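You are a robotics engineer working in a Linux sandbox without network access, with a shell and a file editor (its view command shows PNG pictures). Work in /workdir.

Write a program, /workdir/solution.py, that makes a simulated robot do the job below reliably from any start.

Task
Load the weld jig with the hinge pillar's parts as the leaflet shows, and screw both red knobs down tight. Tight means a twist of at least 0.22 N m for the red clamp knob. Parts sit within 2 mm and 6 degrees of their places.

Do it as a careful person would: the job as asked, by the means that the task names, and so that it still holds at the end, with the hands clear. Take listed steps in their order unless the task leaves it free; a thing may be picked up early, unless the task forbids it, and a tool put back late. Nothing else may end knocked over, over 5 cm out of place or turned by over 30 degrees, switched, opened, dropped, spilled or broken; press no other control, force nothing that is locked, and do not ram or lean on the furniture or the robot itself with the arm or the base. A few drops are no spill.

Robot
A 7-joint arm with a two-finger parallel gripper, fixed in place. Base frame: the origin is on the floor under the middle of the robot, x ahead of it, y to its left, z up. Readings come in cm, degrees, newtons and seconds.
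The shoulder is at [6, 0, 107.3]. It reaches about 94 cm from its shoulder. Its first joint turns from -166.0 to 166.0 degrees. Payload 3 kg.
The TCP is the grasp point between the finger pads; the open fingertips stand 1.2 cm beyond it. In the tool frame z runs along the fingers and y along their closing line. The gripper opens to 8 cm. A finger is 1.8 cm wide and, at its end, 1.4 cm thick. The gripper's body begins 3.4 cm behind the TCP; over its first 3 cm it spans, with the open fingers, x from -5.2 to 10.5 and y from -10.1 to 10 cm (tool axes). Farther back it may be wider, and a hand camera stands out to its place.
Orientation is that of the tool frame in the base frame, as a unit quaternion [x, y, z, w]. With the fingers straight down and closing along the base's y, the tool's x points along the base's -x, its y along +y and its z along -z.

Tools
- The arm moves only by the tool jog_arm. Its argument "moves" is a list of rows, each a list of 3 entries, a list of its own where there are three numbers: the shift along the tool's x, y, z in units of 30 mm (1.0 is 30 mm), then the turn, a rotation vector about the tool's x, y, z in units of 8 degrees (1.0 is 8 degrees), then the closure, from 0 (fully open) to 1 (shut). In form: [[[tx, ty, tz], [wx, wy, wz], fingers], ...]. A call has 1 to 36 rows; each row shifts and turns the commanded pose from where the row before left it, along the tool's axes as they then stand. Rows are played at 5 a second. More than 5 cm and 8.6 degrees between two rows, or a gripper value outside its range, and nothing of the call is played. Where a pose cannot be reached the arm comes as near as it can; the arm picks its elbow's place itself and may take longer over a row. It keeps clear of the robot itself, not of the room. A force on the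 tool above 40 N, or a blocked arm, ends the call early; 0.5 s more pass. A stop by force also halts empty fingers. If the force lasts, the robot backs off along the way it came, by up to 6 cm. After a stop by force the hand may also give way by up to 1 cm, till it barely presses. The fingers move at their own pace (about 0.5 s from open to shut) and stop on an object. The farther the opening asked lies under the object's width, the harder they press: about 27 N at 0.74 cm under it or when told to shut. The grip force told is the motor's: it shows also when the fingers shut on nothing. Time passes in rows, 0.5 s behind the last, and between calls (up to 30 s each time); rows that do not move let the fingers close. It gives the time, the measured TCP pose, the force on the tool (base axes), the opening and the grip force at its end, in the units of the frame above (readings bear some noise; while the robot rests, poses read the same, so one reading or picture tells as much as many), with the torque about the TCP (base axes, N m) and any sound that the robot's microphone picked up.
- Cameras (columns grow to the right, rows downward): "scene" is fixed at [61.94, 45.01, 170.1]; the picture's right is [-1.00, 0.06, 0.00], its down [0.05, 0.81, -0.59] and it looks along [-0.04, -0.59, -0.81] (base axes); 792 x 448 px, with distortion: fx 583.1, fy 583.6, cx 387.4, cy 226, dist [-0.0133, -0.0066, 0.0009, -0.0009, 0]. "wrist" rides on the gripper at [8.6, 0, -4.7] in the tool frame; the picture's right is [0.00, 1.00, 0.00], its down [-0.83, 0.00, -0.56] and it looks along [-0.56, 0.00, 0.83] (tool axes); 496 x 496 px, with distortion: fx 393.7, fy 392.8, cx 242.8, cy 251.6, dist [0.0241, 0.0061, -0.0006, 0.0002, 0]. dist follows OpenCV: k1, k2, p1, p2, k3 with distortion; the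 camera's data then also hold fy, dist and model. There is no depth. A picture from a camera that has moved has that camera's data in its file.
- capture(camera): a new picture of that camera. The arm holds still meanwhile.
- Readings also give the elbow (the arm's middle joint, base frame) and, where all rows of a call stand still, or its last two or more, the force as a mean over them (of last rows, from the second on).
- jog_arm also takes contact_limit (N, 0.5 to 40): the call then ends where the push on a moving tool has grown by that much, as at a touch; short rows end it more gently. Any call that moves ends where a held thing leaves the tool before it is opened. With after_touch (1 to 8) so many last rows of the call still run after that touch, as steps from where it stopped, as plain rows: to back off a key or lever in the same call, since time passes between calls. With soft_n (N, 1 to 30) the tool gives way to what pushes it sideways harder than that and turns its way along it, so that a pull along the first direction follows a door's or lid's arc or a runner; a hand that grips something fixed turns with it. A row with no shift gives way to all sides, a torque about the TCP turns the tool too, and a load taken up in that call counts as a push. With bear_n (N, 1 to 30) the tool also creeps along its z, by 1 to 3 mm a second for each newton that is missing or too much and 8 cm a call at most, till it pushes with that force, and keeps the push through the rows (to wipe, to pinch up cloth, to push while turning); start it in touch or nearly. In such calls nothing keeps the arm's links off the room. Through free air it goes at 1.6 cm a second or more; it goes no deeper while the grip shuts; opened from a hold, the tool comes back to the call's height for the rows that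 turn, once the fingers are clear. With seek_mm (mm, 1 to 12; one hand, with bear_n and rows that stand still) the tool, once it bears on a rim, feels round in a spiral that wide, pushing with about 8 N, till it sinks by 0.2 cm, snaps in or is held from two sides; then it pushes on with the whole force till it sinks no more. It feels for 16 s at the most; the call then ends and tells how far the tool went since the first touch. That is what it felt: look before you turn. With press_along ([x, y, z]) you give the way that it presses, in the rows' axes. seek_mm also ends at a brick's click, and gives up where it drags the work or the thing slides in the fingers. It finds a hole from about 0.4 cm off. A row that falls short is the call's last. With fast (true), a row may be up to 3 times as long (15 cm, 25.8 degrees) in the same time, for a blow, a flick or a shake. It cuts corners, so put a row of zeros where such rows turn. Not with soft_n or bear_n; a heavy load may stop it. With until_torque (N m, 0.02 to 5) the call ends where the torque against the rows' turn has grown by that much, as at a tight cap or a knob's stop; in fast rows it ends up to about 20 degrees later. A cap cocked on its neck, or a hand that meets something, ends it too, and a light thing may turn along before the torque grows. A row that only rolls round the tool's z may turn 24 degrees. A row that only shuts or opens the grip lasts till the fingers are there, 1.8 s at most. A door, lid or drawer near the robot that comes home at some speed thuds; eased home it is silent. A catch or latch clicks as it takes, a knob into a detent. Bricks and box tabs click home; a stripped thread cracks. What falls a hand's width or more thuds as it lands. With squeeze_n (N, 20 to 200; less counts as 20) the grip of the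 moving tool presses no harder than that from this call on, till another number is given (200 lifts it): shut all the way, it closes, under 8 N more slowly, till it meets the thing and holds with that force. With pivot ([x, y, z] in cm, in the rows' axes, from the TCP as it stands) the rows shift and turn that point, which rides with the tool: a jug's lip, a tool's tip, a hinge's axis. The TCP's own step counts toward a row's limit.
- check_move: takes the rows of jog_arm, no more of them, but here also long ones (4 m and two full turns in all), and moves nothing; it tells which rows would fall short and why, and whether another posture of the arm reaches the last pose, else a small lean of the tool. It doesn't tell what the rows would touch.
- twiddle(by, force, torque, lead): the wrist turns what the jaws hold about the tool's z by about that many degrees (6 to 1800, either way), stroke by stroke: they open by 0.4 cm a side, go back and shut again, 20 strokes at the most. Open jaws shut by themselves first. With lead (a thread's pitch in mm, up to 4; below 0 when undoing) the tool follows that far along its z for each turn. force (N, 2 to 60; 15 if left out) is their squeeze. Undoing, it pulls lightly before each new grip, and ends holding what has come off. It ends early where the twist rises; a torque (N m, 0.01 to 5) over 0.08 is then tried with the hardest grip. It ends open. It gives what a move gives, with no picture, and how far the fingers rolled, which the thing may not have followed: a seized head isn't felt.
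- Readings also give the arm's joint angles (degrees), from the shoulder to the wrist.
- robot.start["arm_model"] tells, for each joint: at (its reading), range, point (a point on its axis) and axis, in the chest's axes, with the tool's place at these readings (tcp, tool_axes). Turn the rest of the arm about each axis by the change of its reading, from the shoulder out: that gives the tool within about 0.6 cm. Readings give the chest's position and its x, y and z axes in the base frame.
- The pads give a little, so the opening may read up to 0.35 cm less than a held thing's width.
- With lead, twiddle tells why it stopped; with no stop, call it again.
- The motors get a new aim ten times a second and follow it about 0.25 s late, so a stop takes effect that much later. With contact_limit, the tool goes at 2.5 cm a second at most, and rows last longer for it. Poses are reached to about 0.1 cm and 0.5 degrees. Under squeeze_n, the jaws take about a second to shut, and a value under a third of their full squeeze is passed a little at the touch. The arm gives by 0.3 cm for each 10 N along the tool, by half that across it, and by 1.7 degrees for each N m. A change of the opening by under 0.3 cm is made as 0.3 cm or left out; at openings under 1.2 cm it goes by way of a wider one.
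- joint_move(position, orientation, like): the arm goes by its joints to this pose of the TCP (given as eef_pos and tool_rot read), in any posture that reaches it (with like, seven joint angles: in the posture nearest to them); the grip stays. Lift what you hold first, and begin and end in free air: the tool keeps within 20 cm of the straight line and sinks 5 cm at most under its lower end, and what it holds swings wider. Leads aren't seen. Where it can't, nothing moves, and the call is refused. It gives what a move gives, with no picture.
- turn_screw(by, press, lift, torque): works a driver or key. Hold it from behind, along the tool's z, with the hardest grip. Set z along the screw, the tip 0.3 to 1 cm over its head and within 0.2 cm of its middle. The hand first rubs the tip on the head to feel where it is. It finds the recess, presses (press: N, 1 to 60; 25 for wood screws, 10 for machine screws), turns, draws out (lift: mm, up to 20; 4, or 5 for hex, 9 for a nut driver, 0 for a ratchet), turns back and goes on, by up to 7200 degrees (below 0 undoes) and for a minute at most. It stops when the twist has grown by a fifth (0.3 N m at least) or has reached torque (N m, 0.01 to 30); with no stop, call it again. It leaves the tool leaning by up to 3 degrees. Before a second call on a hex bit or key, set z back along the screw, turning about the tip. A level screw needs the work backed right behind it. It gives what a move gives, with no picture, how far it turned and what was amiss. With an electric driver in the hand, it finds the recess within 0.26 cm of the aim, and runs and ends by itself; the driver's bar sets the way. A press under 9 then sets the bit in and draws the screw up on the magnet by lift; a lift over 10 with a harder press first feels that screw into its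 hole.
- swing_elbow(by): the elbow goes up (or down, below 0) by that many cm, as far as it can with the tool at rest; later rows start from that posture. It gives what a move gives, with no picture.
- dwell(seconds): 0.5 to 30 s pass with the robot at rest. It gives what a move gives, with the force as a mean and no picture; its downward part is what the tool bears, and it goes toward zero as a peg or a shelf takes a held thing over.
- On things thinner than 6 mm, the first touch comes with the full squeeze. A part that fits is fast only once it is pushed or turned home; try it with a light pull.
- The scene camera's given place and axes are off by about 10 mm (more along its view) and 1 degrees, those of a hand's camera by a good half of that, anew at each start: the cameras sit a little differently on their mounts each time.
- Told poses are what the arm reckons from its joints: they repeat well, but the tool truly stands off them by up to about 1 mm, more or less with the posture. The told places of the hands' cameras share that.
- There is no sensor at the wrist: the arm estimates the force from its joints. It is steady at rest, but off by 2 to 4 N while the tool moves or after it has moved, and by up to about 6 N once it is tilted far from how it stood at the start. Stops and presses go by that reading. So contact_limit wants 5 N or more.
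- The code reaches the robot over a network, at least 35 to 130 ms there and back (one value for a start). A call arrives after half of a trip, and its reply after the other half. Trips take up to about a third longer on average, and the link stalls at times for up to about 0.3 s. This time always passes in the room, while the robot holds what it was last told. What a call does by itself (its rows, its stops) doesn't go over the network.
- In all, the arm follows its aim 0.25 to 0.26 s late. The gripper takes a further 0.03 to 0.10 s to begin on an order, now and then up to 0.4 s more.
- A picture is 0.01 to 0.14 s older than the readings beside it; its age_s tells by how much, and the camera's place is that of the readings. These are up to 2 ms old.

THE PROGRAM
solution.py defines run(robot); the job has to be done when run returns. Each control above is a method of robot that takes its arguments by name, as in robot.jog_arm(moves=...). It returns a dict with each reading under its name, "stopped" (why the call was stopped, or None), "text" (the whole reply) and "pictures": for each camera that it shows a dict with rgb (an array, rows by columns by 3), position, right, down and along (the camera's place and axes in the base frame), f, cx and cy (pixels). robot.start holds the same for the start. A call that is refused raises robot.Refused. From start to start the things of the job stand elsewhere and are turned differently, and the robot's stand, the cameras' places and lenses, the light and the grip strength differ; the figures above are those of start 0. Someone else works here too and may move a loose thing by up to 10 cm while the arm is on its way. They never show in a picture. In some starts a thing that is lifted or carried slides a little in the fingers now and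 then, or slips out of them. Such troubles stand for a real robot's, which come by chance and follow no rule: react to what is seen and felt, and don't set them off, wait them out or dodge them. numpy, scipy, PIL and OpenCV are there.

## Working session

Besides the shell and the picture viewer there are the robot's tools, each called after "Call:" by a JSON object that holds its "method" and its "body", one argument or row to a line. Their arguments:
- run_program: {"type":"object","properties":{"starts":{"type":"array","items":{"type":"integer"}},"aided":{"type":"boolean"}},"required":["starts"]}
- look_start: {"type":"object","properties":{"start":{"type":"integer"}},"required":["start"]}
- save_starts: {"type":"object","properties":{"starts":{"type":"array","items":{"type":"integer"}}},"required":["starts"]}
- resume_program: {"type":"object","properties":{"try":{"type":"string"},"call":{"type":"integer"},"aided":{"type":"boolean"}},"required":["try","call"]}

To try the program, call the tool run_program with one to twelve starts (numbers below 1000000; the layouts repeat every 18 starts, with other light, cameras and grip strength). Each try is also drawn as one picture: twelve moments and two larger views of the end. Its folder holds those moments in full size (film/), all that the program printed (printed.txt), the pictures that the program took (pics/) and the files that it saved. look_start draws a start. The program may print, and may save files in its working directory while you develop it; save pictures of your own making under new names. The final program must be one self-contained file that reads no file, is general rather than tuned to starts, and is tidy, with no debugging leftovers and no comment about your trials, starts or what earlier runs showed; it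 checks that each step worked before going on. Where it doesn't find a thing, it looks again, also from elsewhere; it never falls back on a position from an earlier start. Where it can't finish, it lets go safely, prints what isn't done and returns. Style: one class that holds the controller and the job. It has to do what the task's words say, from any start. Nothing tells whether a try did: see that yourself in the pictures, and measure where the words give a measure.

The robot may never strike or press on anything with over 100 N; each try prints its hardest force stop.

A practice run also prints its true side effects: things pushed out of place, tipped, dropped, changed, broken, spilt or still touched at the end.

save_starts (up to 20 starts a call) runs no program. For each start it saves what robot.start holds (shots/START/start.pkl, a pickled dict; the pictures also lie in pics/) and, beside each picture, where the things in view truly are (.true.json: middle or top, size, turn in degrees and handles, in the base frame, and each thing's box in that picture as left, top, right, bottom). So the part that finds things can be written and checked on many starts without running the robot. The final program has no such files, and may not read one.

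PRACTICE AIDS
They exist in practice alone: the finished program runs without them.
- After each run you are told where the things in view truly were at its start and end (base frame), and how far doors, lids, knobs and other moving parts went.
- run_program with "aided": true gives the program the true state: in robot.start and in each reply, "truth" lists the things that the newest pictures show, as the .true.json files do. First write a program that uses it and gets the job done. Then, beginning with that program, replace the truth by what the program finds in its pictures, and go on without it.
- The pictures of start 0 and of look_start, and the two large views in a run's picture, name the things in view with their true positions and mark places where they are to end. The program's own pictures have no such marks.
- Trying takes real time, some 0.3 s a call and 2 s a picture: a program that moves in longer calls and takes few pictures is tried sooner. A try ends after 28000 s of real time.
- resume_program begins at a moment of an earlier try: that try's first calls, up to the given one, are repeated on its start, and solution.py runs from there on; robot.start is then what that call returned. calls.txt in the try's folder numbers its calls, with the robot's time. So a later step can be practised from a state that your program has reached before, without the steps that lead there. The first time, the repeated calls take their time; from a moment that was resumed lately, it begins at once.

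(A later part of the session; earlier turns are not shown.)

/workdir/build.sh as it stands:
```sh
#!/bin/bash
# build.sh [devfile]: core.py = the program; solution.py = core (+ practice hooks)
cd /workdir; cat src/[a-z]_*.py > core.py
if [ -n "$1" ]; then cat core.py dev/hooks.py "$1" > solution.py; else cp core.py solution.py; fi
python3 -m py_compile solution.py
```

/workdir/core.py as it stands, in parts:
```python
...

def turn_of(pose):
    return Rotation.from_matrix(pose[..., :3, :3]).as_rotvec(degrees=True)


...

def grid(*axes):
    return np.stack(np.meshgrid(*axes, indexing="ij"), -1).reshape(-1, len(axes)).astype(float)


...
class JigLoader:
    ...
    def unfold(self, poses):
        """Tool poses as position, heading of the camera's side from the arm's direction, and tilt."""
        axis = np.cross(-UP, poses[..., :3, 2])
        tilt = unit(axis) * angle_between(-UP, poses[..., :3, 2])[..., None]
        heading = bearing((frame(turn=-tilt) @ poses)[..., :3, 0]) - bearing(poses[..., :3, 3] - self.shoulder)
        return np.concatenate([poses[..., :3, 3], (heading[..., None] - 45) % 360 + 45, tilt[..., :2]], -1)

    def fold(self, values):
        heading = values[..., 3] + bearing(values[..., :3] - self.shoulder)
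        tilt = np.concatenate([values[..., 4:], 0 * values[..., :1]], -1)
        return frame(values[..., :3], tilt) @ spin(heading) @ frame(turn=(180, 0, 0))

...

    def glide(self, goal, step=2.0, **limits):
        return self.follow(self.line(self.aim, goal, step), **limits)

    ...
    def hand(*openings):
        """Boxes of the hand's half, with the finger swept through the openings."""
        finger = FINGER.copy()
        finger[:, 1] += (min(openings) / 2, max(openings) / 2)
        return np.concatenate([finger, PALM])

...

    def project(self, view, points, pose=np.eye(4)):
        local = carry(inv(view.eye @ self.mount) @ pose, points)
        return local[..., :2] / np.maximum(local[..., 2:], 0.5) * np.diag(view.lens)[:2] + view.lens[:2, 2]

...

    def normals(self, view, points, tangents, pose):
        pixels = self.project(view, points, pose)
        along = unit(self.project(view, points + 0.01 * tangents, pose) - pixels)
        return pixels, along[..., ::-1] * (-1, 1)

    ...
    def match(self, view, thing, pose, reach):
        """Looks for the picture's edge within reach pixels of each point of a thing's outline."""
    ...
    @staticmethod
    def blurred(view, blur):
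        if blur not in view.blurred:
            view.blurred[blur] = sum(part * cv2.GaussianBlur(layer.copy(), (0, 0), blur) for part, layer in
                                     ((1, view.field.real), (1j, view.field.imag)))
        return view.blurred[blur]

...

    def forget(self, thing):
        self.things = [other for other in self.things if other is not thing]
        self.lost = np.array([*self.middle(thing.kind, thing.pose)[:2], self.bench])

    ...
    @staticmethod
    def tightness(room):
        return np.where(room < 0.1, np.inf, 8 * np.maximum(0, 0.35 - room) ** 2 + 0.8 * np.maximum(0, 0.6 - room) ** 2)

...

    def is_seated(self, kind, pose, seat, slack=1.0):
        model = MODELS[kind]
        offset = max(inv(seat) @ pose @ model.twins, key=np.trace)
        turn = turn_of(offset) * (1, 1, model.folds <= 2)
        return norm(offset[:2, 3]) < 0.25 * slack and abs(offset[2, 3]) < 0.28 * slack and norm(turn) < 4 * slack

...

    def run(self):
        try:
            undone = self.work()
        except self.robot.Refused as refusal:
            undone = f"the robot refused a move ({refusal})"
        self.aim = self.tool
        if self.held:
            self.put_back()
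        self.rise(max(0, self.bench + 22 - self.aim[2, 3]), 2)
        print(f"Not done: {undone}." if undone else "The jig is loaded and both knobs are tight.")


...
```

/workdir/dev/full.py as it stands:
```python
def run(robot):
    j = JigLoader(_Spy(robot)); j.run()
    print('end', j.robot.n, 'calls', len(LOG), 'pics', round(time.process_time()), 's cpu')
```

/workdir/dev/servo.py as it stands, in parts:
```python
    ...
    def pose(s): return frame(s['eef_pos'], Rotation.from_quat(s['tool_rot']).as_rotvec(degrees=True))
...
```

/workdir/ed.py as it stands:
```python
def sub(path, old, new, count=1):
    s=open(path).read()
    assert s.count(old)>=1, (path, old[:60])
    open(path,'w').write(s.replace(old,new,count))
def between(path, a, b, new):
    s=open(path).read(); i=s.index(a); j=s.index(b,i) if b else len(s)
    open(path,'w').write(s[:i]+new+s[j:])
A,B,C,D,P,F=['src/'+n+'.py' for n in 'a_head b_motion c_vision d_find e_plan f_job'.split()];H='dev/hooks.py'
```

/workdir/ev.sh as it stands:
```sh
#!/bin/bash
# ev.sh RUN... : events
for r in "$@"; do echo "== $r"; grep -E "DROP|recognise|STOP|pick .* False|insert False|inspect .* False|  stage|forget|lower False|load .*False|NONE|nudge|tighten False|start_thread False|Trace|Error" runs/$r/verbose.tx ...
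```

```bash
cd /workdir && cat > /tmp/e9.py <<'EOF'
from ed import *
import re
def doc(path, head, text):
    s=open(path).read(); assert s.count(head+"\n")==1,(head,s.count(head+"\n"))
    ind=re.match(r' *',head).group()+'    '
    open(path,'w').write(s.replace(head+"\n", head+"\n"+ind+'"""'+text+'"""\n'))
doc(A,"def turn_of(pose):","Rotation vector of a pose.")
doc(A,"def grid(*axes):","All combinations of the values on some axes, one to a row.")
doc(B,"    def fold(self, values):","The reverse of unfold.")
doc(B,"    def glide(self, goal, step=2.0, **limits):","Moves straight to a pose, a step to a row; returns why it was stopped, or None.")
doc(C,"    def project(self, view, points, pose=np.eye(4)):","Pixels at which points, given in a pose's frame, show in a picture.")
doc(C,"    def normals(self, view, points, tangents, pose):","Pixels of points on edges, and the edges' normals in the picture.")
doc(C,"    def blurred(view, blur):","A picture's field of edge directions, smoothed.")
doc(D,"    def forget(self, thing):","Drops what is known of a part's pose, so that it is looked for around there.")
doc(P,"    def tightness(room):","Cost of having so little room around the hand.")
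doc(F,"    def is_seated(self, kind, pose, seat, slack=1.0):","Whether a part seen at a pose lies on a seat.")
doc(F,"    def run(self):","Does the job, lets go, lifts the hand clear and reports.")
EOF
PYTHONPATH=. python3 /tmp/e9.py && ./build.sh dev/full.py && python3 -c "import core" && rm -rf src_v4 && cp -r src src_v4
```

```text
(no output)
```

Call:
{"method": "run_program", "body": {
  "starts": [141,142,144,145,146,147],
  "aided": true
}}

```text
start 141: the program ran to its end; ended at 994 s after 416 calls; force stops 1, the hardest at 40 N; side effects: none; picture: runs/030_start141/film.png
truly, at the start (base frame, cm): long pillar channel middle [14.2, 55.1, 75.5], turned 22.0 degrees; black hinge plate middle [62.9, -6.1, 75.1], turned 49.0 degrees; brown bulkhead middle [0.4, 60.3, 75.3], turned -46.0 degrees; crush tube middle [67.0, 13.4, 76.1], turned -80.0 degrees; yellow clamp bridge middle [39.8, 54.1, 75.3], turned -130.0 degrees; black hinge plate middle [58.7, 33.9, 75.1], turned -67.0 degrees; brown bulkhead middle [3.2, 80.0, 75.3], turned 34.0 degrees; crush tube middle [31.0, 19.0, 76.1], turned -134.0 degrees; yellow clamp bridge middle [80.7, 23.1, 75.3], turned 106.0 degrees; round weld nut middle [35.6, 28.1, 74.6], turned 63.0 degrees; round weld nut middle [23.4, 36.4, 74.6], turned -34.0 degrees; round weld nut middle [39.9, 21.4, 74.6], turned 86.0 degrees; round weld nut middle [48.2, 44.2, 74.6], turned 179.0 degrees; short closing plate middle [47.5, 8.9, 75.3], turned 135.0 degrees; black saddle bracket middle [65.8, 25.7, 74.8], turned 143.0 degrees; red clamp knob middle [51.8, 20.6, 75.2], turned 164.0 degrees
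truly, at the end (base frame, cm): long pillar channel middle [37.1, 39.9, 77.7], turned 135.0 degrees; black hinge plate middle [29.4, 47.6, 77.5], turned 135.0 degrees; yellow clamp bridge middle [33.0, 44.0, 80.6], turned 135.0 degrees; black hinge plate middle [44.8, 32.3, 77.5], turned -45.0 degrees; crush tube middle [33.0, 44.0, 78.4], turned -44.0 degrees; yellow clamp bridge middle [41.2, 35.8, 80.6], turned 135.0 degrees; round weld nut middle [43.5, 31.3, 77.3], turned -72.0 degrees; round weld nut middle [30.7, 48.6, 77.3], turned -34.0 degrees; round weld nut middle [45.8, 33.6, 77.3], turned 85.0 degrees; round weld nut middle [28.5, 46.3, 77.3], turned 178.0 degrees; short closing plate middle [37.1, 39.9, 80.4], turned -45.0 degrees; black saddle bracket middle [37.1, 39.9, 80.1], turned -45.0 degrees; red clamp knob middle [41.2, 35.9, 83.1], turned 156.0 degrees; red clamp knob middle [33.0, 44.1, 83.1], turned -61.0 degrees; leaflet middle [60.7, 63.5, 87.3], turned -34.0 degrees
The jig is loaded and both knobs are tight.
end 416 calls 102 pics 59 s cpu

start 142: the program ran to its end; ended at 996 s after 421 calls; force stops 0; side effects: none; picture: runs/030_start142/film.png
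truly, at the start (base frame, cm): long pillar channel middle [16.6, 60.5, 75.5], turned 46.0 degrees; black hinge plate middle [64.1, -3.6, 75.1], turned -106.0 degrees; brown bulkhead middle [-4.2, 71.7, 75.3], turned 101.0 degrees; crush tube middle [59.9, 29.3, 76.1], turned 156.0 degrees; yellow clamp bridge middle [41.8, 59.6, 75.3], turned 67.0 degrees; black hinge plate middle [70.0, 9.8, 75.1], turned -166.0 degrees; brown bulkhead middle [22.1, 81.1, 75.3], turned 128.0 degrees; crush tube middle [43.9, 50.2, 76.1], turned -150.0 degrees; yellow clamp bridge middle [66.9, 26.2, 75.3], turned 86.0 degrees; round weld nut middle [37.5, 24.1, 74.6], turned -161.0 degrees; round weld nut middle [28.2, 33.6, 74.6], turned -53.0 degrees; round weld nut middle [24.0, 35.2, 74.6], turned 141.0 degrees; round weld nut middle [16.8, 39.3, 74.6], turned 22.0 degrees; short closing plate middle [48.5, 15.5, 75.3], turned -154.0 degrees; black saddle bracket middle [52.6, 43.4, 74.8], turned 176.0 degrees; red clamp knob middle [77.8, 30.7, 75.2], turned 148.0 degrees
truly, at the end (base frame, cm): long pillar channel middle [37.1, 40.0, 77.7], turned 135.0 degrees; black hinge plate middle [44.8, 32.2, 77.5], turned -45.0 degrees; yellow clamp bridge middle [33.0, 44.1, 80.6], turned -45.0 degrees; black hinge plate middle [29.4, 47.6, 77.5], turned 135.0 degrees; crush tube middle [33.0, 44.1, 78.4], turned -105.0 degrees; yellow clamp bridge middle [41.2, 35.8, 80.6], turned 135.0 degrees; round weld nut middle [30.7, 48.6, 77.3], turned -38.0 degrees; round weld nut middle [28.5, 46.3, 77.3], turned 96.0 degrees; short closing plate middle [37.1, 39.9, 80.4], turned -45.0 degrees; black saddle bracket middle [37.1, 40.0, 80.1], turned -45.0 degrees; red clamp knob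 middle [33.0, 44.1, 83.1], turned 158.0 degrees; red clamp knob middle [41.2, 35.9, 83.1], turned 149.0 degrees; leaflet middle [58.8, 65.2, 87.3], turned -50.0 degrees
The jig is loaded and both knobs are tight.
end 421 calls 106 pics 68 s cpu

start 144: the program ran to its end; ended at 1026 s after 433 calls; force stops 0; side effects: none; picture: runs/030_start144/film.png
truly, at the start (base frame, cm): long pillar channel middle [77.4, -5.3, 75.5], turned -45.0 degrees; black hinge plate middle [28.2, -42.1, 75.1], turned -29.0 degrees; brown bulkhead middle [91.8, 7.3, 75.3], turned -161.0 degrees; crush tube middle [42.7, -15.2, 76.1], turned 147.0 degrees; yellow clamp bridge middle [72.6, -28.9, 75.3], turned -64.0 degrees; black hinge plate middle [22.5, -60.0, 75.1], turned -51.0 degrees; brown bulkhead middle [83.9, 4.7, 75.3], turned -140.0 degrees; crush tube middle [36.6, -30.7, 76.1], turned -134.0 degrees; yellow clamp bridge middle [37.8, -50.5, 75.3], turned -161.0 degrees; round weld nut middle [39.2, -22.3, 74.6], turned 42.0 degrees; round weld nut middle [55.4, -4.8, 74.6], turned -27.0 degrees; round weld nut middle [54.8, -11.8, 74.6], turned -133.0 degrees; round weld nut middle [64.7, -5.3, 74.6], turned -152.0 degrees; short closing plate middle [15.0, -48.6, 75.3], turned 51.0 degrees; black saddle bracket middle [31.4, -54.6, 74.8], turned -131.0 degrees; red clamp knob middle [27.1, -31.4, 75.2], turned -173.0 degrees
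truly, at the end (base frame, cm): long pillar channel middle [57.7, -26.5, 77.7], turned 45.0 degrees; black hinge plate middle [65.3, -18.8, 77.5], turned 45.0 degrees; yellow clamp bridge middle [61.7, -22.4, 80.6], turned -135.0 degrees; black hinge plate middle [49.9, -34.2, 77.5], turned -135.0 degrees; crush tube middle [61.7, -22.4, 78.4], turned -66.0 degrees; yellow clamp bridge middle [53.6, -30.6, 80.6], turned -135.0 degrees; round weld nut middle [49.0, -32.9, 77.3], turned -47.0 degrees; round weld nut middle [66.2, -20.1, 77.3], turned -139.0 degrees; round weld nut middle [64.0, -17.9, 77.3], turned 117.0 degrees; short closing plate middle [57.6, -26.5, 80.4], turned -135.0 degrees; black saddle bracket middle [57.6, -26.5, 80.1], turned 45.0 degrees; red clamp knob middle [53.5, -30.6, 83.1], turned -179.0 degrees; red clamp knob middle [61.7, -22.4, 83.1], turned -55.0 degrees; leaflet middle [78.3, -49.1, 87.3], turned -134.0 degrees
The jig is loaded and both knobs are tight.
end 433 calls 107 pics 56 s cpu

start 145: the program ran to its end; ended at 969 s after 415 calls; force stops 0; side effects: none; picture: runs/030_start145/film.png
truly, at the start (base frame, cm): long pillar channel middle [23.7, 52.8, 75.5], turned -121.0 degrees; black hinge plate middle [72.1, -11.2, 75.1], turned -90.0 degrees; brown bulkhead middle [1.3, 63.3, 75.3], turned 172.0 degrees; crush tube middle [47.9, 47.5, 76.1], turned 18.0 degrees; yellow clamp bridge middle [58.6, 40.9, 75.3], turned 10.0 degrees; black hinge plate middle [74.7, 1.2, 75.1], turned -32.0 degrees; brown bulkhead middle [13.7, 63.8, 75.3], turned -75.0 degrees; crush tube middle [36.3, 19.5, 76.1], turned -179.0 degrees; yellow clamp bridge middle [67.7, 31.5, 75.3], turned -155.0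 degrees; round weld nut middle [47.1, 8.5, 74.6], turned 83.0 degrees; round weld nut middle [31.9, 23.0, 74.6], turned 70.0 degrees; round weld nut middle [21.9, 33.1, 74.6], turned 15.0 degrees; round weld nut middle [58.6, -3.4, 74.6], turned 3.0 degrees; short closing plate middle [62.9, 10.5, 75.3], turned 61.0 degrees; black saddle bracket middle [82.6, 7.7, 74.8], turned 173.0 degrees; red clamp knob middle [82.1, 26.8, 75.2], turned 37.0 degrees
truly, at the end (base frame, cm): long pillar channel middle [44.2, 32.9, 77.7], turned -45.0 degrees; black hinge plate middle [51.9, 25.2, 77.5], turned -45.0 degrees; yellow clamp bridge middle [40.1, 37.0, 80.6], turned -45.0 degrees; black hinge plate middle [36.6, 40.6, 77.5], turned 135.0 degrees; crush tube middle [48.2, 28.8, 78.4], turned 127.0 degrees; yellow clamp bridge middle [48.3, 28.8, 80.6], turned 135.0 degrees; round weld nut middle [37.8, 41.5, 77.3], turned 128.0 degrees; round weld nut middle [52.8, 26.5, 77.3], turned 72.0 degrees; round weld nut middle [35.5, 39.2, 77.3], turned -30.0 degrees; round weld nut middle [50.6, 24.2, 77.3], turned 62.0 degrees; short closing plate middle [44.2, 32.9, 80.4], turned 135.0 degrees; black saddle bracket middle [44.3, 32.8, 80.1], turned -45.0 degrees; red clamp knob middle [48.3, 28.8, 83.1], turned 92.0 degrees; red clamp knob middle [40.1, 37.0, 83.1], turned -65.0 degrees; leaflet middle [67.6, 56.7, 87.3], turned -49.0 degrees
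The jig is loaded and both knobs are tight.
end 415 calls 102 pics 63 s cpu

start 146: the program ran to its end; ended at 1015 s after 432 calls; force stops 0; side effects: none; picture: runs/030_start146/film.png
truly, at the start (base frame, cm): long pillar channel middle [17.3, 75.8, 75.5], turned 41.0 degrees; black hinge plate middle [65.0, 8.0, 75.1], turned 13.0 degrees; brown bulkhead middle [-8.1, 74.6, 75.3], turned -136.0 degrees; crush tube middle [48.3, 57.5, 76.1], turned -43.0 degrees; yellow clamp bridge middle [40.7, 61.6, 75.3], turned 160.0 degrees; black hinge plate middle [35.8, 25.4, 75.1], turned -63.0 degrees; brown bulkhead middle [2.8, 80.5, 75.3], turned 85.0 degrees; crush tube middle [9.7, 51.6, 76.1], turned -33.0 degrees; yellow clamp bridge middle [58.8, 41.5, 75.3], turned -162.0 degrees; round weld nut middle [21.9, 66.8, 74.6], turned -77.0 degrees; round weld nut middle [16.1, 52.5, 74.6], turned -95.0 degrees; round weld nut middle [19.0, 40.1, 74.6], turned 23.0 degrees; round weld nut middle [21.8, 44.6, 74.6], turned 76.0 degrees; short closing plate middle [52.1, 21.4, 75.3], turned 42.0 degrees; black saddle bracket middle [66.6, 31.7, 74.8], turned -24.0 degrees; red clamp knob middle [71.4, 23.7, 75.2], turned 92.0 degrees
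truly, at the end (base frame, cm): long pillar channel middle [33.6, 50.6, 77.7], turned 135.0 degrees; black hinge plate middle [41.3, 42.9, 77.5], turned -45.0 degrees; crush tube middle [37.7, 46.4, 78.4], turned 9.0 degrees; yellow clamp bridge middle [37.7, 46.5, 80.6], turned 135.0 degrees; black hinge plate middle [25.9, 58.2, 77.5], turned 136.0 degrees; yellow clamp bridge middle [29.5, 54.7, 80.6], turned 135.0 degrees; round weld nut middle [24.9, 56.9, 77.3], turned -166.0 degrees; round weld nut middle [27.2, 59.2, 77.3], turned -94.0 degrees; round weld nut middle [42.2, 44.2, 77.3], turned -22.0 degrees; round weld nut middle [39.9, 42.0, 77.3], turned 76.0 degrees; short closing plate middle [33.6, 50.6, 80.4], turned 135.0 degrees; black saddle bracket middle [33.6, 50.6, 80.1], turned 135.0 degrees; red clamp knob middle [37.7, 46.5, 83.1], turned 106.0 degrees; red clamp knob middle [29.5, 54.7, 83.1], turned -100.0 degrees; leaflet middle [55.5, 71.2, 87.3], turned -44.0 degrees
The jig is loaded and both knobs are tight.
end 432 calls 102 pics 49 s cpu

start 147: the program ran to its end; ended at 1097 s after 459 calls; force stops 0; side effects: none; picture: runs/030_start147/film.png
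truly, at the start (base frame, cm): long pillar channel middle [26.7, 59.2, 75.5], turned 51.0 degrees; black hinge plate middle [79.2, -3.9, 75.1], turned 6.0 degrees; brown bulkhead middle [19.6, 70.9, 75.3], turned 0.0 degrees; crush tube middle [50.0, 17.0, 76.1], turned 164.0 degrees; yellow clamp bridge middle [58.0, 54.9, 75.3], turned -110.0 degrees; black hinge plate middle [76.5, 28.9, 75.1], turned -30.0 degrees; brown bulkhead middle [10.4, 63.7, 75.3], turned -121.0 degrees; crush tube middle [40.8, 31.4, 76.1], turned 0.0 degrees; yellow clamp bridge middle [86.9, 31.9, 75.3], turned -133.0 degrees; round weld nut middle [37.8, 75.2, 74.6], turned 109.0 degrees; round weld nut middle [69.5, 40.8, 74.6], turned -146.0 degrees; round weld nut middle [41.7, 60.3, 74.6], turned 172.0 degrees; round weld nut middle [66.1, 43.0, 74.6], turned -129.0 degrees; short closing plate middle [69.4, 15.8, 75.3], turned 55.0 degrees; black saddle bracket middle [82.4, 8.4, 74.8], turned -116.0 degrees; red clamp knob middle [57.0, 8.7, 75.2], turned -163.0 degrees
truly, at the end (base frame, cm): long pillar channel middle [51.3, 39.9, 77.7], turned 135.0 degrees; black hinge plate middle [58.9, 32.3, 77.5], turned -45.0 degrees; yellow clamp bridge middle [47.2, 44.1, 80.6], turned -45.0 degrees; black hinge plate middle [43.6, 47.6, 77.5], turned 135.0 degrees; crush tube middle [55.4, 35.9, 78.4], turned -54.0 degrees; yellow clamp bridge middle [55.4, 35.9, 80.6], turned 135.0 degrees; round weld nut middle [44.9, 48.6, 77.3], turned -71.0 degrees; round weld nut middle [57.6, 31.3, 77.3], turned -162.0 degrees; round weld nut middle [42.6, 46.4, 77.3], turned 141.0 degrees; round weld nut middle [59.9, 33.6, 77.3], turned -129.0 degrees; short closing plate middle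 [51.3, 40.0, 80.4], turned 135.0 degrees; black saddle bracket middle [51.3, 39.9, 80.1], turned -45.0 degrees; red clamp knob middle [55.4, 35.9, 83.1], turned -173.0 degrees; red clamp knob middle [47.2, 44.1, 83.1], turned 157.0 degrees; leaflet middle [73.7, 63.3, 87.3], turned -52.0 degrees
The jig is loaded and both knobs are tight.
end 459 calls 111 pics 68 s cpu
```

```bash
cd /workdir && ./ev.sh 030_start141 030_start142 030_start144 030_start145 030_start146 030_start147 2>&1 | grep -v "^ forget" | cut -c1-160 | head -70; grep -n -B6 -A6 "STOP" runs/030_start141/verbose.txt | cut -c1-220 | head -60
```

```text
== 030_start141
 STOP #22 row 10: the force on the tool passed its limit at 40 N (the readings are from after the stop)
 pick hinge plate False #80
 rec hinge plate #87 0.41 J [ 50.8 -14.2 1.1] tilt 0 side -43 te [ 0.19 -0.03 -0.04] yaw 0.6 tilt 0
== 030_start142
 pick hinge plate False #60
 rec hinge plate #67 0.37 J [ 49.8 -11.8 1.1] tilt 0 side -37 te [ 0.06 0.14 -0.02] yaw -0.1 tilt 0
 pick bulkhead False #211
 rec bulkhead #218 0.45 J [-51.7 -6.7 1.3] tilt 0 side -175 te [ 0.04 0.12 -0.02] yaw 0.2 tilt 0
== 030_start144
 rec nut #48 0.50 J [ -8.4 -12.4 0.6] tilt 0 side -39 te [ 0.13 -0.22 -0. ] yaw -13.3 tilt 0
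 plan bulkhead r 86.0 NONE
 stage bulkhead #209
== 030_start145
 pick hinge plate False #60
 rec hinge plate #68 0.38 J [ 50.9 -11.5 1.1] tilt 0 side -41 te [-0.02 -0.2 0.01] yaw -0.2 tilt 0
== 030_start146
 plan bulkhead r 80.4 NONE
 stage bulkhead #197
== 030_start147
 pick hinge plate False #60
 rec hinge plate #68 0.38 J [25.7 10. 1.1] tilt 0 side -75 te [-0.17 0.06 0.02] yaw -0.1 tilt 0
 plan bridge r 87.1 NONE
 stage bridge #357
 plan knob r 85.7 NONE
 stage knob #428
35-  locate jig share 0.82 moved [-0.89  0.68  0.82  0.19  0.33 -0.05] jig-frame [-1.11 -0.15  0.82 -0.11  0.37 -0.05]  [0.4s]
36-  #19 jog_arm {'moves': 1} t36.2 p[37.62, 39.72, 93.69] F[0.8, 0.0, -0.2] gap 0.0 17.3 q[5, 2, 46, 144, -33, 22, -116]  
37-  #20 jog_arm {'moves': 30} t42.8 p[33.72, 36.52, 80.28] F[0.4, -1.8, 2.5] gap 0.0 17.1 q[24, 20, 25, 144, -24, 20, 26]  
38-  travel True #20  [0.0s]
39-  #21 jog_arm {'moves': 8, 'contact_limit': 7} t44.9 p[33.69, 36.52, 76.89] F[-0.1, 0.0, 1.6] gap 0.0 17.7 q[29, 25, 19, 142, -30, 16, 30]  
40-  felt True [-0.01  0.03  0.02 -0.17 -0.19 -0.16] [0.0s]
41:  STOP #22 stopped in row 10: the force on the tool passed its limit at 40 N (the readings are from after the stop); the commanded pose is now the measured one
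42-  #22 jog_arm {'moves': 20, 'contact_limit': 7} t47.5 p[33.66, 36.54, 76.25] F[-0.1, -0.5, 1.9] gap 0.0 0.0 q[30, 26, 18, 141, -31, 15, 31] stopped in row 10: the force on the tool passed its limit at 40 N (the ['stop
43-  felt False [-0.    0.06 -0.94 -0.11 -0.04 -0.06] [0.0s]
44-  #23 jog_arm {'moves': 5} t49.1 p[33.64, 36.43, 86.21] F[0.7, -1.1, 0.7] gap 0.0 0.0 q[18, 9, 34, 146, -11, 27, 16]  ['stops so far: 1, the hardest at 40 N']
45-  #24 jog_arm {'moves': 1} t50.2 p[33.63, 36.45, 86.2] F[0.7, -0.8, 0.7] gap 7.96 0.1 q[18, 9, 34, 146, -11, 27, 16]  ['stops so far: 1, the hardest at 40 N']
46-  touch 0.04308284672127627 seen bench 73.998 [0.1s]
47-  calibrated True jig [ 37.005  39.956  74.041  -0.      0.    -45.194] mount [ 0.35  -0.219  0.71   0.251  0.287 -0.046] bias [-0.102  0.078  0.041] cam [ 8.575 -0.006 -4.711] [3.7s]
```

```bash
cd /workdir && grep -H "STOP.*passed its limit" runs/*/verbose.txt | cut -c1-140; grep -n -A1 "#22 " runs/030_start141/verbose.txt | cut -c1-500; sed -n 20,24p runs/030_start141/calls.txt | cut -c1-400
```

```text
runs/017_start1/verbose.txt:  STOP #869 stopped in row 4: the force on the tool passed its limit at 40 N (the readings are from after the st
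runs/018_start24/verbose.txt:  STOP #278 stopped in row 1: the force on the tool passed its limit at 40 N (the readings are from after the s
runs/018_start29/verbose.txt:  STOP #792 stopped in row 19: the force on the tool passed its limit at 46 N (the readings are from after the 
runs/020_start118/verbose.txt:  STOP #162 stopped in row 1: the force on the tool passed its limit at 40 N (the readings are from after the 
runs/020_start118/verbose.txt:  STOP #312 stopped in row 1: the force on the tool passed its limit at 40 N (the readings are from after the 
runs/022_start119/verbose.txt:  STOP #22 stopped in row 6: the force on the tool passed its limit at 40 N (the readings are from after the s
runs/030_start141/verbose.txt:  STOP #22 stopped in row 10: the force on the tool passed its limit at 40 N (the readings are from after the 
41:  STOP #22 stopped in row 10: the force on the tool passed its limit at 40 N (the readings are from after the stop); the commanded pose is now the measured one
42:  #22 jog_arm {'moves': 20, 'contact_limit': 7} t47.5 p[33.66, 36.54, 76.25] F[-0.1, -0.5, 1.9] gap 0.0 0.0 q[30, 26, 18, 141, -31, 15, 31] stopped in row 10: the force on the tool passed its limit at 40 N (the ['stops so far: 1, the hardest at 40 N']
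43-  felt False [-0.    0.06 -0.94 -0.11 -0.04 -0.06] [0.0s]
20 42.8 s jog_arm
21 44.9 s jog_arm
22 47.5 s jog_arm
23 49.1 s jog_arm
24 50.2 s jog_arm
```

Call:
{"method": "run_program", "body": {
  "starts": [149,150,151,152,153,154],
  "aided": true
}}

```text
start 149: the program ran to its end; ended at 982 s after 423 calls; force stops 0; side effects: none; picture: runs/031_start149/film.png
truly, at the start (base frame, cm): long pillar channel middle [16.8, 66.9, 75.5], turned 48.0 degrees; black hinge plate middle [66.6, 6.7, 75.1], turned -43.0 degrees; brown bulkhead middle [-5.0, 70.0, 75.3], turned 27.0 degrees; crush tube middle [18.2, 47.8, 76.1], turned 102.0 degrees; yellow clamp bridge middle [40.5, 60.3, 75.3], turned 48.0 degrees; black hinge plate middle [69.1, 19.2, 75.1], turned -35.0 degrees; brown bulkhead middle [9.1, 81.5, 75.3], turned -100.0 degrees; crush tube middle [61.8, 27.3, 76.1], turned -126.0 degrees; yellow clamp bridge middle [62.4, 34.5, 75.3], turned 138.0 degrees; round weld nut middle [7.4, 49.6, 74.6], turned 16.0 degrees; round weld nut middle [29.4, 38.4, 74.6], turned 144.0 degrees; round weld nut middle [23.8, 39.8, 74.6], turned -143.0 degrees; round weld nut middle [37.4, 30.9, 74.6], turned 150.0 degrees; short closing plate middle [50.0, 20.2, 75.3], turned -9.0 degrees; black saddle bracket middle [84.8, 34.1, 74.8], turned -154.0 degrees; red clamp knob middle [67.8, 28.3, 75.2], turned 86.0 degrees
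truly, at the end (base frame, cm): long pillar channel middle [37.2, 47.0, 77.7], turned 135.0 degrees; black hinge plate middle [44.8, 39.3, 77.5], turned -45.0 degrees; yellow clamp bridge middle [33.0, 51.1, 80.6], turned -45.0 degrees; black hinge plate middle [29.4, 54.7, 77.5], turned 135.0 degrees; yellow clamp bridge middle [41.2, 42.9, 80.6], turned 135.0 degrees; round weld nut middle [30.8, 55.7, 77.3], turned -13.0 degrees; round weld nut middle [28.5, 53.4, 77.3], turned 114.0 degrees; round weld nut middle [43.5, 38.4, 77.3], turned -143.0 degrees; round weld nut middle [45.7, 40.6, 77.3], turned 135.0 degrees; short closing plate middle [37.2, 47.0, 80.4], turned 135.0 degrees; black saddle bracket middle [37.1, 47.0, 80.1], turned -45.0 degrees; red clamp knob middle [41.2, 42.9, 83.1], turned 86.0 degrees; red clamp knob middle [33.0, 51.1, 83.1], turned 140.0 degrees; leaflet middle [55.2, 73.0, 87.3], turned -41.0 degrees
The jig is loaded and both knobs are tight.
end 423 calls 102 pics 60 s cpu

start 150: the program ran to its end; ended at 491 s after 243 calls; force stops 0; side effects: none; picture: runs/031_start150/film.png
truly, at the start (base frame, cm): long pillar channel middle [54.9, 47.6, 75.5], turned 6.0 degrees; black hinge plate middle [43.1, -35.2, 75.1], turned -83.0 degrees; brown bulkhead middle [40.1, 35.3, 75.3], turned -83.0 degrees; crush tube middle [44.1, 16.4, 76.1], turned 66.0 degrees; yellow clamp bridge middle [68.2, 18.5, 75.3], turned -158.0 degrees; black hinge plate middle [68.8, -1.4, 75.1], turned -167.0 degrees; brown bulkhead middle [53.6, 59.7, 75.3], turned -97.0 degrees; crush tube middle [66.3, 5.8, 76.1], turned -130.0 degrees; yellow clamp bridge middle [66.8, 10.1, 75.3], turned -87.0 degrees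; round weld nut middle [56.9, 66.5, 74.6], turned -179.0 degrees; round weld nut middle [43.4, 3.4, 74.6], turned -123.0 degrees; round weld nut middle [38.1, 22.5, 74.6], turned -109.0 degrees; round weld nut middle [43.8, 26.8, 74.6], turned 156.0 degrees; short closing plate middle [45.6, -11.4, 75.3], turned -58.0 degrees; black saddle bracket middle [53.1, -36.6, 74.8], turned -23.0 degrees; red clamp knob middle [66.8, -28.7, 75.2], turned -123.0 degrees
truly, at the end (base frame, cm): long pillar channel middle [54.5, 17.0, 77.7], turned 90.0 degrees; black hinge plate middle [54.5, 6.2, 77.5], turned -90.0 degrees; brown bulkhead middle [40.1, 35.3, 75.3], turned -83.0 degrees; crush tube middle [44.1, 16.4, 76.1], turned 66.0 degrees; yellow clamp bridge middle [68.2, 18.5, 75.3], turned -158.0 degrees; black hinge plate middle [54.5, 27.9, 77.5], turned 90.0 degrees; brown bulkhead middle [53.6, 59.7, 75.3], turned -97.0 degrees; crush tube middle [66.3, 5.8, 76.1], turned -130.0 degrees; yellow clamp bridge middle [66.8, 10.1, 75.3], turned -87.0 degrees; round weld nut middle [56.6, 74.8, 74.6], turned 177.0 degrees; round weld nut middle [56.1, 6.4, 77.3], turned -139.0 degrees; round weld nut middle [56.1, 27.6, 77.3], turned -124.0 degrees; round weld nut middle [52.9, 27.6, 77.3], turned 125.0 degrees; short closing plate middle [45.6, -11.4, 75.3], turned -58.0 degrees; black saddle bracket middle [53.1, -36.6, 74.8], turned -23.0 degrees; red clamp knob middle [66.8, -28.7, 75.2], turned -123.0 degrees
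load nut False #242 [46.7s]
Not done: not fitted: nut, bulkhead, tube, closing plate, saddle, bridge, knob.
end 243 calls 76 pics 69 s cpu

start 151: the program ran to its end; ended at 1031 s after 463 calls; force stops 0; side effects: none; picture: runs/031_start151/film.png
truly, at the start (base frame, cm): long pillar channel middle [14.4, 66.3, 75.5], turned -142.0 degrees; black hinge plate middle [76.5, 20.3, 75.1], turned -171.0 degrees; brown bulkhead middle [-8.5, 67.7, 75.3], turned 46.0 degrees; crush tube middle [62.7, 24.1, 76.1], turned 154.0 degrees; yellow clamp bridge middle [41.9, 65.7, 75.3], turned 45.0 degrees; black hinge plate middle [65.9, 18.4, 75.1], turned -132.0 degrees; brown bulkhead middle [-0.2, 84.2, 75.3], turned -101.0 degrees; crush tube middle [38.4, 23.1, 76.1], turned 135.0 degrees; yellow clamp bridge middle [68.8, 36.5, 75.3], turned -113.0 degrees; round weld nut middle [27.9, 84.5, 74.6], turned -24.0 degrees; round weld nut middle [20.3, 40.8, 74.6], turned 164.0 degrees; round weld nut middle [48.5, 17.5, 74.6], turned -175.0 degrees; round weld nut middle [16.9, 44.0, 74.6], turned -9.0 degrees; short closing plate middle [54.7, 28.5, 75.3], turned 44.0 degrees; black saddle bracket middle [66.6, 2.9, 74.8], turned 100.0 degrees; red clamp knob middle [51.1, 53.8, 75.2], turned 67.0 degrees
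truly, at the end (base frame, cm): long pillar channel middle [37.1, 47.0, 77.7], turned -45.0 degrees; black hinge plate middle [44.8, 39.3, 77.5], turned -45.0 degrees; yellow clamp bridge middle [33.0, 51.1, 80.6], turned -45.0 degrees; black hinge plate middle [29.5, 54.7, 77.5], turned 135.0 degrees; crush tube middle [33.0, 51.1, 78.4], turned -150.0 degrees; yellow clamp bridge middle [41.3, 42.9, 80.6], turned -45.0 degrees; round weld nut middle [28.5, 53.4, 77.3], turned -57.0 degrees; round weld nut middle [30.7, 55.6, 77.3], turned 149.0 degrees; short closing plate middle [37.2, 47.0, 80.4], turned 135.0 degrees; black saddle bracket middle [37.2, 46.9, 80.1], turned 135.0 degrees; red clamp knob middle [41.2, 42.9, 83.1], turned 11.0 degrees; red clamp knob middle [33.0, 51.1, 83.1], turned -82.0 degrees; leaflet middle [60.0, 70.9, 87.3], turned -48.0 degrees
The jig is loaded and both knobs are tight.
end 463 calls 111 pics 63 s cpu

start 152: the program ran to its end; ended at 1137 s after 495 calls; force stops 0; side effects: none; picture: runs/031_start152/film.png
truly, at the start (base frame, cm): long pillar channel middle [8.8, 69.3, 75.5], turned 47.0 degrees; black hinge plate middle [57.8, 9.5, 75.1], turned -90.0 degrees; brown bulkhead middle [7.1, 85.1, 75.3], turned -115.0 degrees; crush tube middle [25.7, 31.8, 76.1], turned 137.0 degrees; yellow clamp bridge middle [39.5, 55.3, 75.3], turned -85.0 degrees; black hinge plate middle [44.4, 10.0, 75.1], turned -38.0 degrees; brown bulkhead middle [2.0, 78.5, 75.3], turned -172.0 degrees; crush tube middle [42.2, 32.9, 76.1], turned 24.0 degrees; yellow clamp bridge middle [61.8, 22.3, 75.3], turned 128.0 degrees; round weld nut middle [27.6, 67.9, 74.6], turned -126.0 degrees; round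 weld nut middle [14.7, 46.0, 74.6], turned 77.0 degrees; round weld nut middle [26.8, 26.9, 74.6], turned 109.0 degrees; round weld nut middle [34.8, 66.9, 74.6], turned -157.0 degrees; short closing plate middle [47.7, 25.1, 75.3], turned 45.0 degrees; black saddle bracket middle [49.1, 48.6, 74.8], turned 22.0 degrees; red clamp knob middle [65.1, 32.3, 75.2], turned 36.0 degrees
truly, at the end (base frame, cm): long pillar channel middle [30.1, 47.0, 77.7], turned 135.0 degrees; black hinge plate middle [37.7, 39.3, 77.5], turned -45.0 degrees; crush tube middle [34.1, 42.9, 78.4], turned -174.0 degrees; yellow clamp bridge middle [25.9, 51.1, 80.6], turned -45.0 degrees; black hinge plate middle [22.4, 54.7, 77.5], turned 135.0 degrees; yellow clamp bridge middle [34.1, 42.9, 80.6], turned 135.0 degrees; round weld nut middle [36.4, 38.4, 77.3], turned -111.0 degrees; round weld nut middle [38.7, 40.6, 77.3], turned 43.0 degrees; round weld nut middle [23.7, 55.7, 77.3], turned 4.0 degrees; round weld nut middle [21.5, 53.4, 77.3], turned 173.0 degrees; short closing plate middle [30.1, 47.0, 80.4], turned 135.0 degrees; black saddle bracket middle [30.0, 47.0, 80.1], turned 135.0 degrees; red clamp knob middle [25.9, 51.1, 83.1], turned 60.0 degrees; red clamp knob middle [34.1, 42.9, 83.1], turned -158.0 degrees; leaflet middle [53.9, 70.2, 87.3], turned -54.0 degrees
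The jig is loaded and both knobs are tight.
end 495 calls 125 pics 92 s cpu

start 153: the program ran to its end; ended at 947 s after 402 calls; force stops 0; side effects: none; picture: runs/031_start153/film.png
truly, at the start (base frame, cm): long pillar channel middle [24.2, 71.2, 75.5], turned 54.0 degrees; black hinge plate middle [60.7, 8.3, 75.1], turned -153.0 degrees; brown bulkhead middle [10.7, 83.0, 75.3], turned 42.0 degrees; crush tube middle [26.8, 33.5, 76.1], turned 76.0 degrees; yellow clamp bridge middle [37.5, 65.9, 75.3], turned -6.0 degrees; black hinge plate middle [67.4, 20.5, 75.1], turned -41.0 degrees; brown bulkhead middle [7.5, 58.4, 75.3], turned 61.0 degrees; crush tube middle [41.5, 58.9, 76.1], turned -50.0 degrees; yellow clamp bridge middle [65.5, 36.4, 75.3], turned -177.0 degrees; round weld nut middle [16.0, 50.2, 74.6], turned 68.0 degrees; round weld nut middle [24.9, 42.5, 74.6], turned -40.0 degrees; round weld nut middle [56.2, 49.7, 74.6], turned -169.0 degrees; round weld nut middle [19.2, 39.9, 74.6], turned -32.0 degrees; short closing plate middle [50.0, 16.9, 75.3], turned -118.0 degrees; black saddle bracket middle [76.1, 8.1, 74.8], turned 53.0 degrees; red clamp knob middle [79.9, 32.1, 75.2], turned 133.0 degrees
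truly, at the end (base frame, cm): long pillar channel middle [40.7, 43.5, 77.7], turned 135.0 degrees; black hinge plate middle [33.0, 51.2, 77.5], turned 135.0 degrees; crush tube middle [36.6, 47.6, 78.4], turned 122.0 degrees; yellow clamp bridge middle [36.6, 47.5, 80.6], turned -45.0 degrees; black hinge plate middle [48.3, 35.8, 77.5], turned -45.0 degrees; yellow clamp bridge middle [44.8, 39.3, 80.6], turned 135.0 degrees; round weld nut middle [34.3, 52.1, 77.3], turned 53.0 degrees; round weld nut middle [32.1, 49.8, 77.3], turned -71.0 degrees; short closing plate middle [40.7, 43.4, 80.4], turned -45.0 degrees; black saddle bracket middle [40.7, 43.4, 80.1], turned 135.0 degrees; red clamp knob middle [44.8, 39.4, 83.1], turned 99.0 degrees; red clamp knob middle [36.6, 47.6, 83.1], turned 3.0 degrees; leaflet middle [69.4, 57.8, 87.3], turned -48.0 degrees
The jig is loaded and both knobs are tight.
end 402 calls 98 pics 44 s cpu

start 154: the program ran to its end; ended at 1146 s after 503 calls; force stops 0; side effects: none; picture: runs/031_start154/film.png
truly, at the start (base frame, cm): long pillar channel middle [72.9, -13.9, 75.5], turned 124.0 degrees; black hinge plate middle [5.1, -61.8, 75.1], turned -145.0 degrees; brown bulkhead middle [88.7, 0.6, 75.3], turned 52.0 degrees; crush tube middle [49.8, -57.6, 76.1], turned -61.0 degrees; yellow clamp bridge middle [63.3, -42.1, 75.3], turned -12.0 degrees; black hinge plate middle [11.8, -69.9, 75.1], turned 45.0 degrees; brown bulkhead middle [93.5, -12.6, 75.3], turned 45.0 degrees; crush tube middle [39.8, -28.2, 76.1], turned 108.0 degrees; yellow clamp bridge middle [53.4, -49.4, 75.3], turned -31.0 degrees; round weld nut middle [59.2, -36.9, 74.6], turned 134.0 degrees; round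 weld nut middle [34.8, -23.4, 74.6], turned 143.0 degrees; round weld nut middle [27.9, -43.1, 74.6], turned -90.0 degrees; round weld nut middle [67.1, -34.3, 74.6], turned 104.0 degrees; short closing plate middle [23.2, -56.6, 75.3], turned 22.0 degrees; black saddle bracket middle [38.0, -62.5, 74.8], turned -154.0 degrees; red clamp knob middle [46.7, -73.1, 75.2], turned -16.0 degrees
truly, at the end (base frame, cm): long pillar channel middle [50.6, -33.6, 77.7], turned -135.0 degrees; black hinge plate middle [42.9, -41.3, 77.5], turned -135.0 degrees; yellow clamp bridge middle [46.5, -37.7, 80.6], turned 45.0 degrees; black hinge plate middle [58.3, -25.9, 77.5], turned 45.0 degrees; crush tube middle [54.6, -29.5, 78.4], turned 168.0 degrees; yellow clamp bridge middle [54.7, -29.5, 80.6], turned 45.0 degrees; round weld nut middle [59.2, -27.2, 77.3], turned 149.0 degrees; round weld nut middle [44.2, -42.2, 77.3], turned 140.0 degrees; round weld nut middle [41.9, -39.9, 77.3], turned -75.0 degrees; round weld nut middle [56.9, -25.0, 77.3], turned 44.0 degrees; short closing plate middle [50.6, -33.6, 80.4], turned 45.0 degrees; black saddle bracket middle [50.5, -33.7, 80.1], turned -135.0 degrees; red clamp knob middle [46.5, -37.7, 83.1], turned -35.0 degrees; red clamp knob middle [54.7, -29.5, 83.1], turned -39.0 degrees; leaflet middle [74.2, -57.0, 87.3], turned -134.0 degrees
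The jig is loaded and both knobs are tight.
end 503 calls 129 pics 111 s cpu
```

```bash
cd /workdir && ./ev.sh 031_start150 | cut -c1-170; ./ev.sh 031_start149 031_start151 031_start152 031_start153 031_start154 2>&1 | grep -v "^ forget" | cut -c1-160 | head -60
```

```text
== 031_start150
 forget nut #165 at [56.8 66.7 74. ]
 pick nut False #165
 rec nut #173 0.08 J [-57.3 2.1 1.2] tilt 33 side 9 te [ 0.09 0.37 -0.58] yaw -82.4 tilt 0
 rec nut #180 0.50 J [-57.8 2.2 0.6] tilt 0 side -62 te [ 0.08 -0.13 -0.05] yaw 12.5 tilt 0
 plan nut r 90.4 NONE
 plan nut r 90.4 NONE
 nudge nut NONE
 forget nut #182 at [56.5 74.9 74. ]
 stage nut #182
 rec nut #190 0.45 J [-57.8 2.1 0.6] tilt 0 side -53 te [ 0.09 -0.13 -0.05] yaw -10.6 tilt 0
 plan nut r 90.4 NONE
 plan nut r 90.4 NONE
 nudge nut NONE
 forget nut #192 at [56.5 74.9 74. ]
 stage nut #192
 rec nut #200 0.46 J [-57.8 2.1 0.6] tilt 0 side 174 te [ 0.1 -0.13 -0.05] yaw -69.3 tilt 0
 plan nut r 90.4 NONE
 plan nut r 90.4 NONE
 nudge nut NONE
 forget nut #202 at [56.5 74.9 74. ]
 stage nut #202
 rec nut #210 0.49 J [-57.8 2.2 0.6] tilt 0 side 33 te [ 0.08 -0.11 -0.05] yaw 6.2 tilt 0
 plan nut r 90.4 NONE
 plan nut r 90.4 NONE
 nudge nut NONE
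 forget nut #212 at [56.5 74.9 74. ]
 stage nut #212
 rec nut #220 0.43 J [-57.8 2.1 0.6] tilt 0 side -18 te [ 0.12 -0.12 -0.05] yaw 6.2 tilt 0
 plan nut r 90.3 NONE
 plan nut r 90.3 NONE
 nudge nut NONE
 forget nut #222 at [56.5 74.9 74. ]
 stage nut #222
 rec nut #230 0.45 J [-57.8 2.1 0.6] tilt 0 side -159 te [ 0.09 -0.11 -0.05] yaw 83.5 tilt 0
 plan nut r 90.4 NONE
 plan nut r 90.4 NONE
 nudge nut NONE
 forget nut #232 at [56.5 74.9 74. ]
 stage nut #232
 rec nut #240 0.52 J [-57.8 2.1 0.6] tilt 0 side 61 te [ 0.09 -0.13 -0.05] yaw -54.7 tilt 0
 plan nut r 90.4 NONE
 plan nut r 90.4 NONE
 nudge nut NONE
 forget nut #242 at [56.5 74.9 74. ]
 stage nut #242
load nut False #242
== 031_start149
 STOP #312 row 6: the held thing left the tool
 pick bridge False #315
 rec bridge #322 0.39 J [-7. 11.8 1.3] tilt 0 side -179 te [ 0.12 0.08 -0.01] yaw -0.3 tilt 0
== 031_start151
 STOP #191 row 7: the held thing left the tool
 insert False #191
 rec bulkhead #201 0.38 J [-43.6 -17.3 1.3] tilt 0 side 91 te [ 0.09 -0.1 -0. ] yaw 0.6 tilt 0
 plan bulkhead r 84.7 NONE
 stage bulkhead #241
 plan bridge r 74.9 NONE
 stage bridge #362
== 031_start152
 pick hinge plate False #60
 rec hinge plate #67 0.39 J [46.2 -6.8 1.1] tilt 0 side -37 te [ 0.11 -0.03 -0.07] yaw 0.0 tilt 0
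 STOP #158 row 14: the held thing left the tool
 insert False #158
 rec nut #168 0.54 J [ 18.6 -10.6 0.6] tilt 0 side 115 te [ 0.05 -0.05 -0.1 ] yaw 60.9 tilt 0
 rec nut #174 0.59 J [ 18.6 -10.6 0.6] tilt 0 side -25 te [ 0.07 -0.09 -0.1 ] yaw 78.8 tilt 0
 lower False #190 nut
 plan bulkhead r 85.3 NONE
 stage bulkhead #269
 rec bulkhead #276 0.46 J [-32.4 -1.6 1.3] tilt 0 side 15 te [ 0.07 -0.1 -0.07] yaw -0.1 tilt 0
 STOP #304 row 6: the held thing left the tool
 pick tube False #307
 rec tube #314 0.39 J [ 7.8 -13.7 2.1] tilt 0 side -63 te [ 0.08 -0.08 -0.07] yaw 48.7 tilt 0
== 031_start153
== 031_start154
 rec tube #56 0.28 J [17.5 16.5 2.1] tilt 0 side 99 te [ 0. 0.03 -0.02] yaw -15.6 tilt 0
 pick hinge plate False #79
 rec hinge plate #86 0.34 J [ 52.2 -12.2 1.1] tilt 0 side -129 te [ 0.12 -0.02 -0.02] yaw 0.1 tilt 0
 pick hinge plate False #109
 rec hinge plate #116 0.32 J [53.1 -1.7 1.1] tilt 0 side 50 te [ 0.12 -0.02 -0.02] yaw 0.2 tilt 0
 pick nut False #147
 rec nut #154 0.62 J [ 8.7 -16.7 0.6] tilt 0 side 170 te [ 0.05 -0.01 -0.05] yaw 24.4 tilt 0
 plan bulkhead r 88.2 NONE
 stage bulkhead #254
 rec bulkhead #261 0.40 J [-32.3 1.7 1.3] tilt 0 side 113 te [ 0.04 0.02 -0.02] yaw 0.1 tilt 0
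 plan knob r 83.7 NONE
 stage knob #441
```

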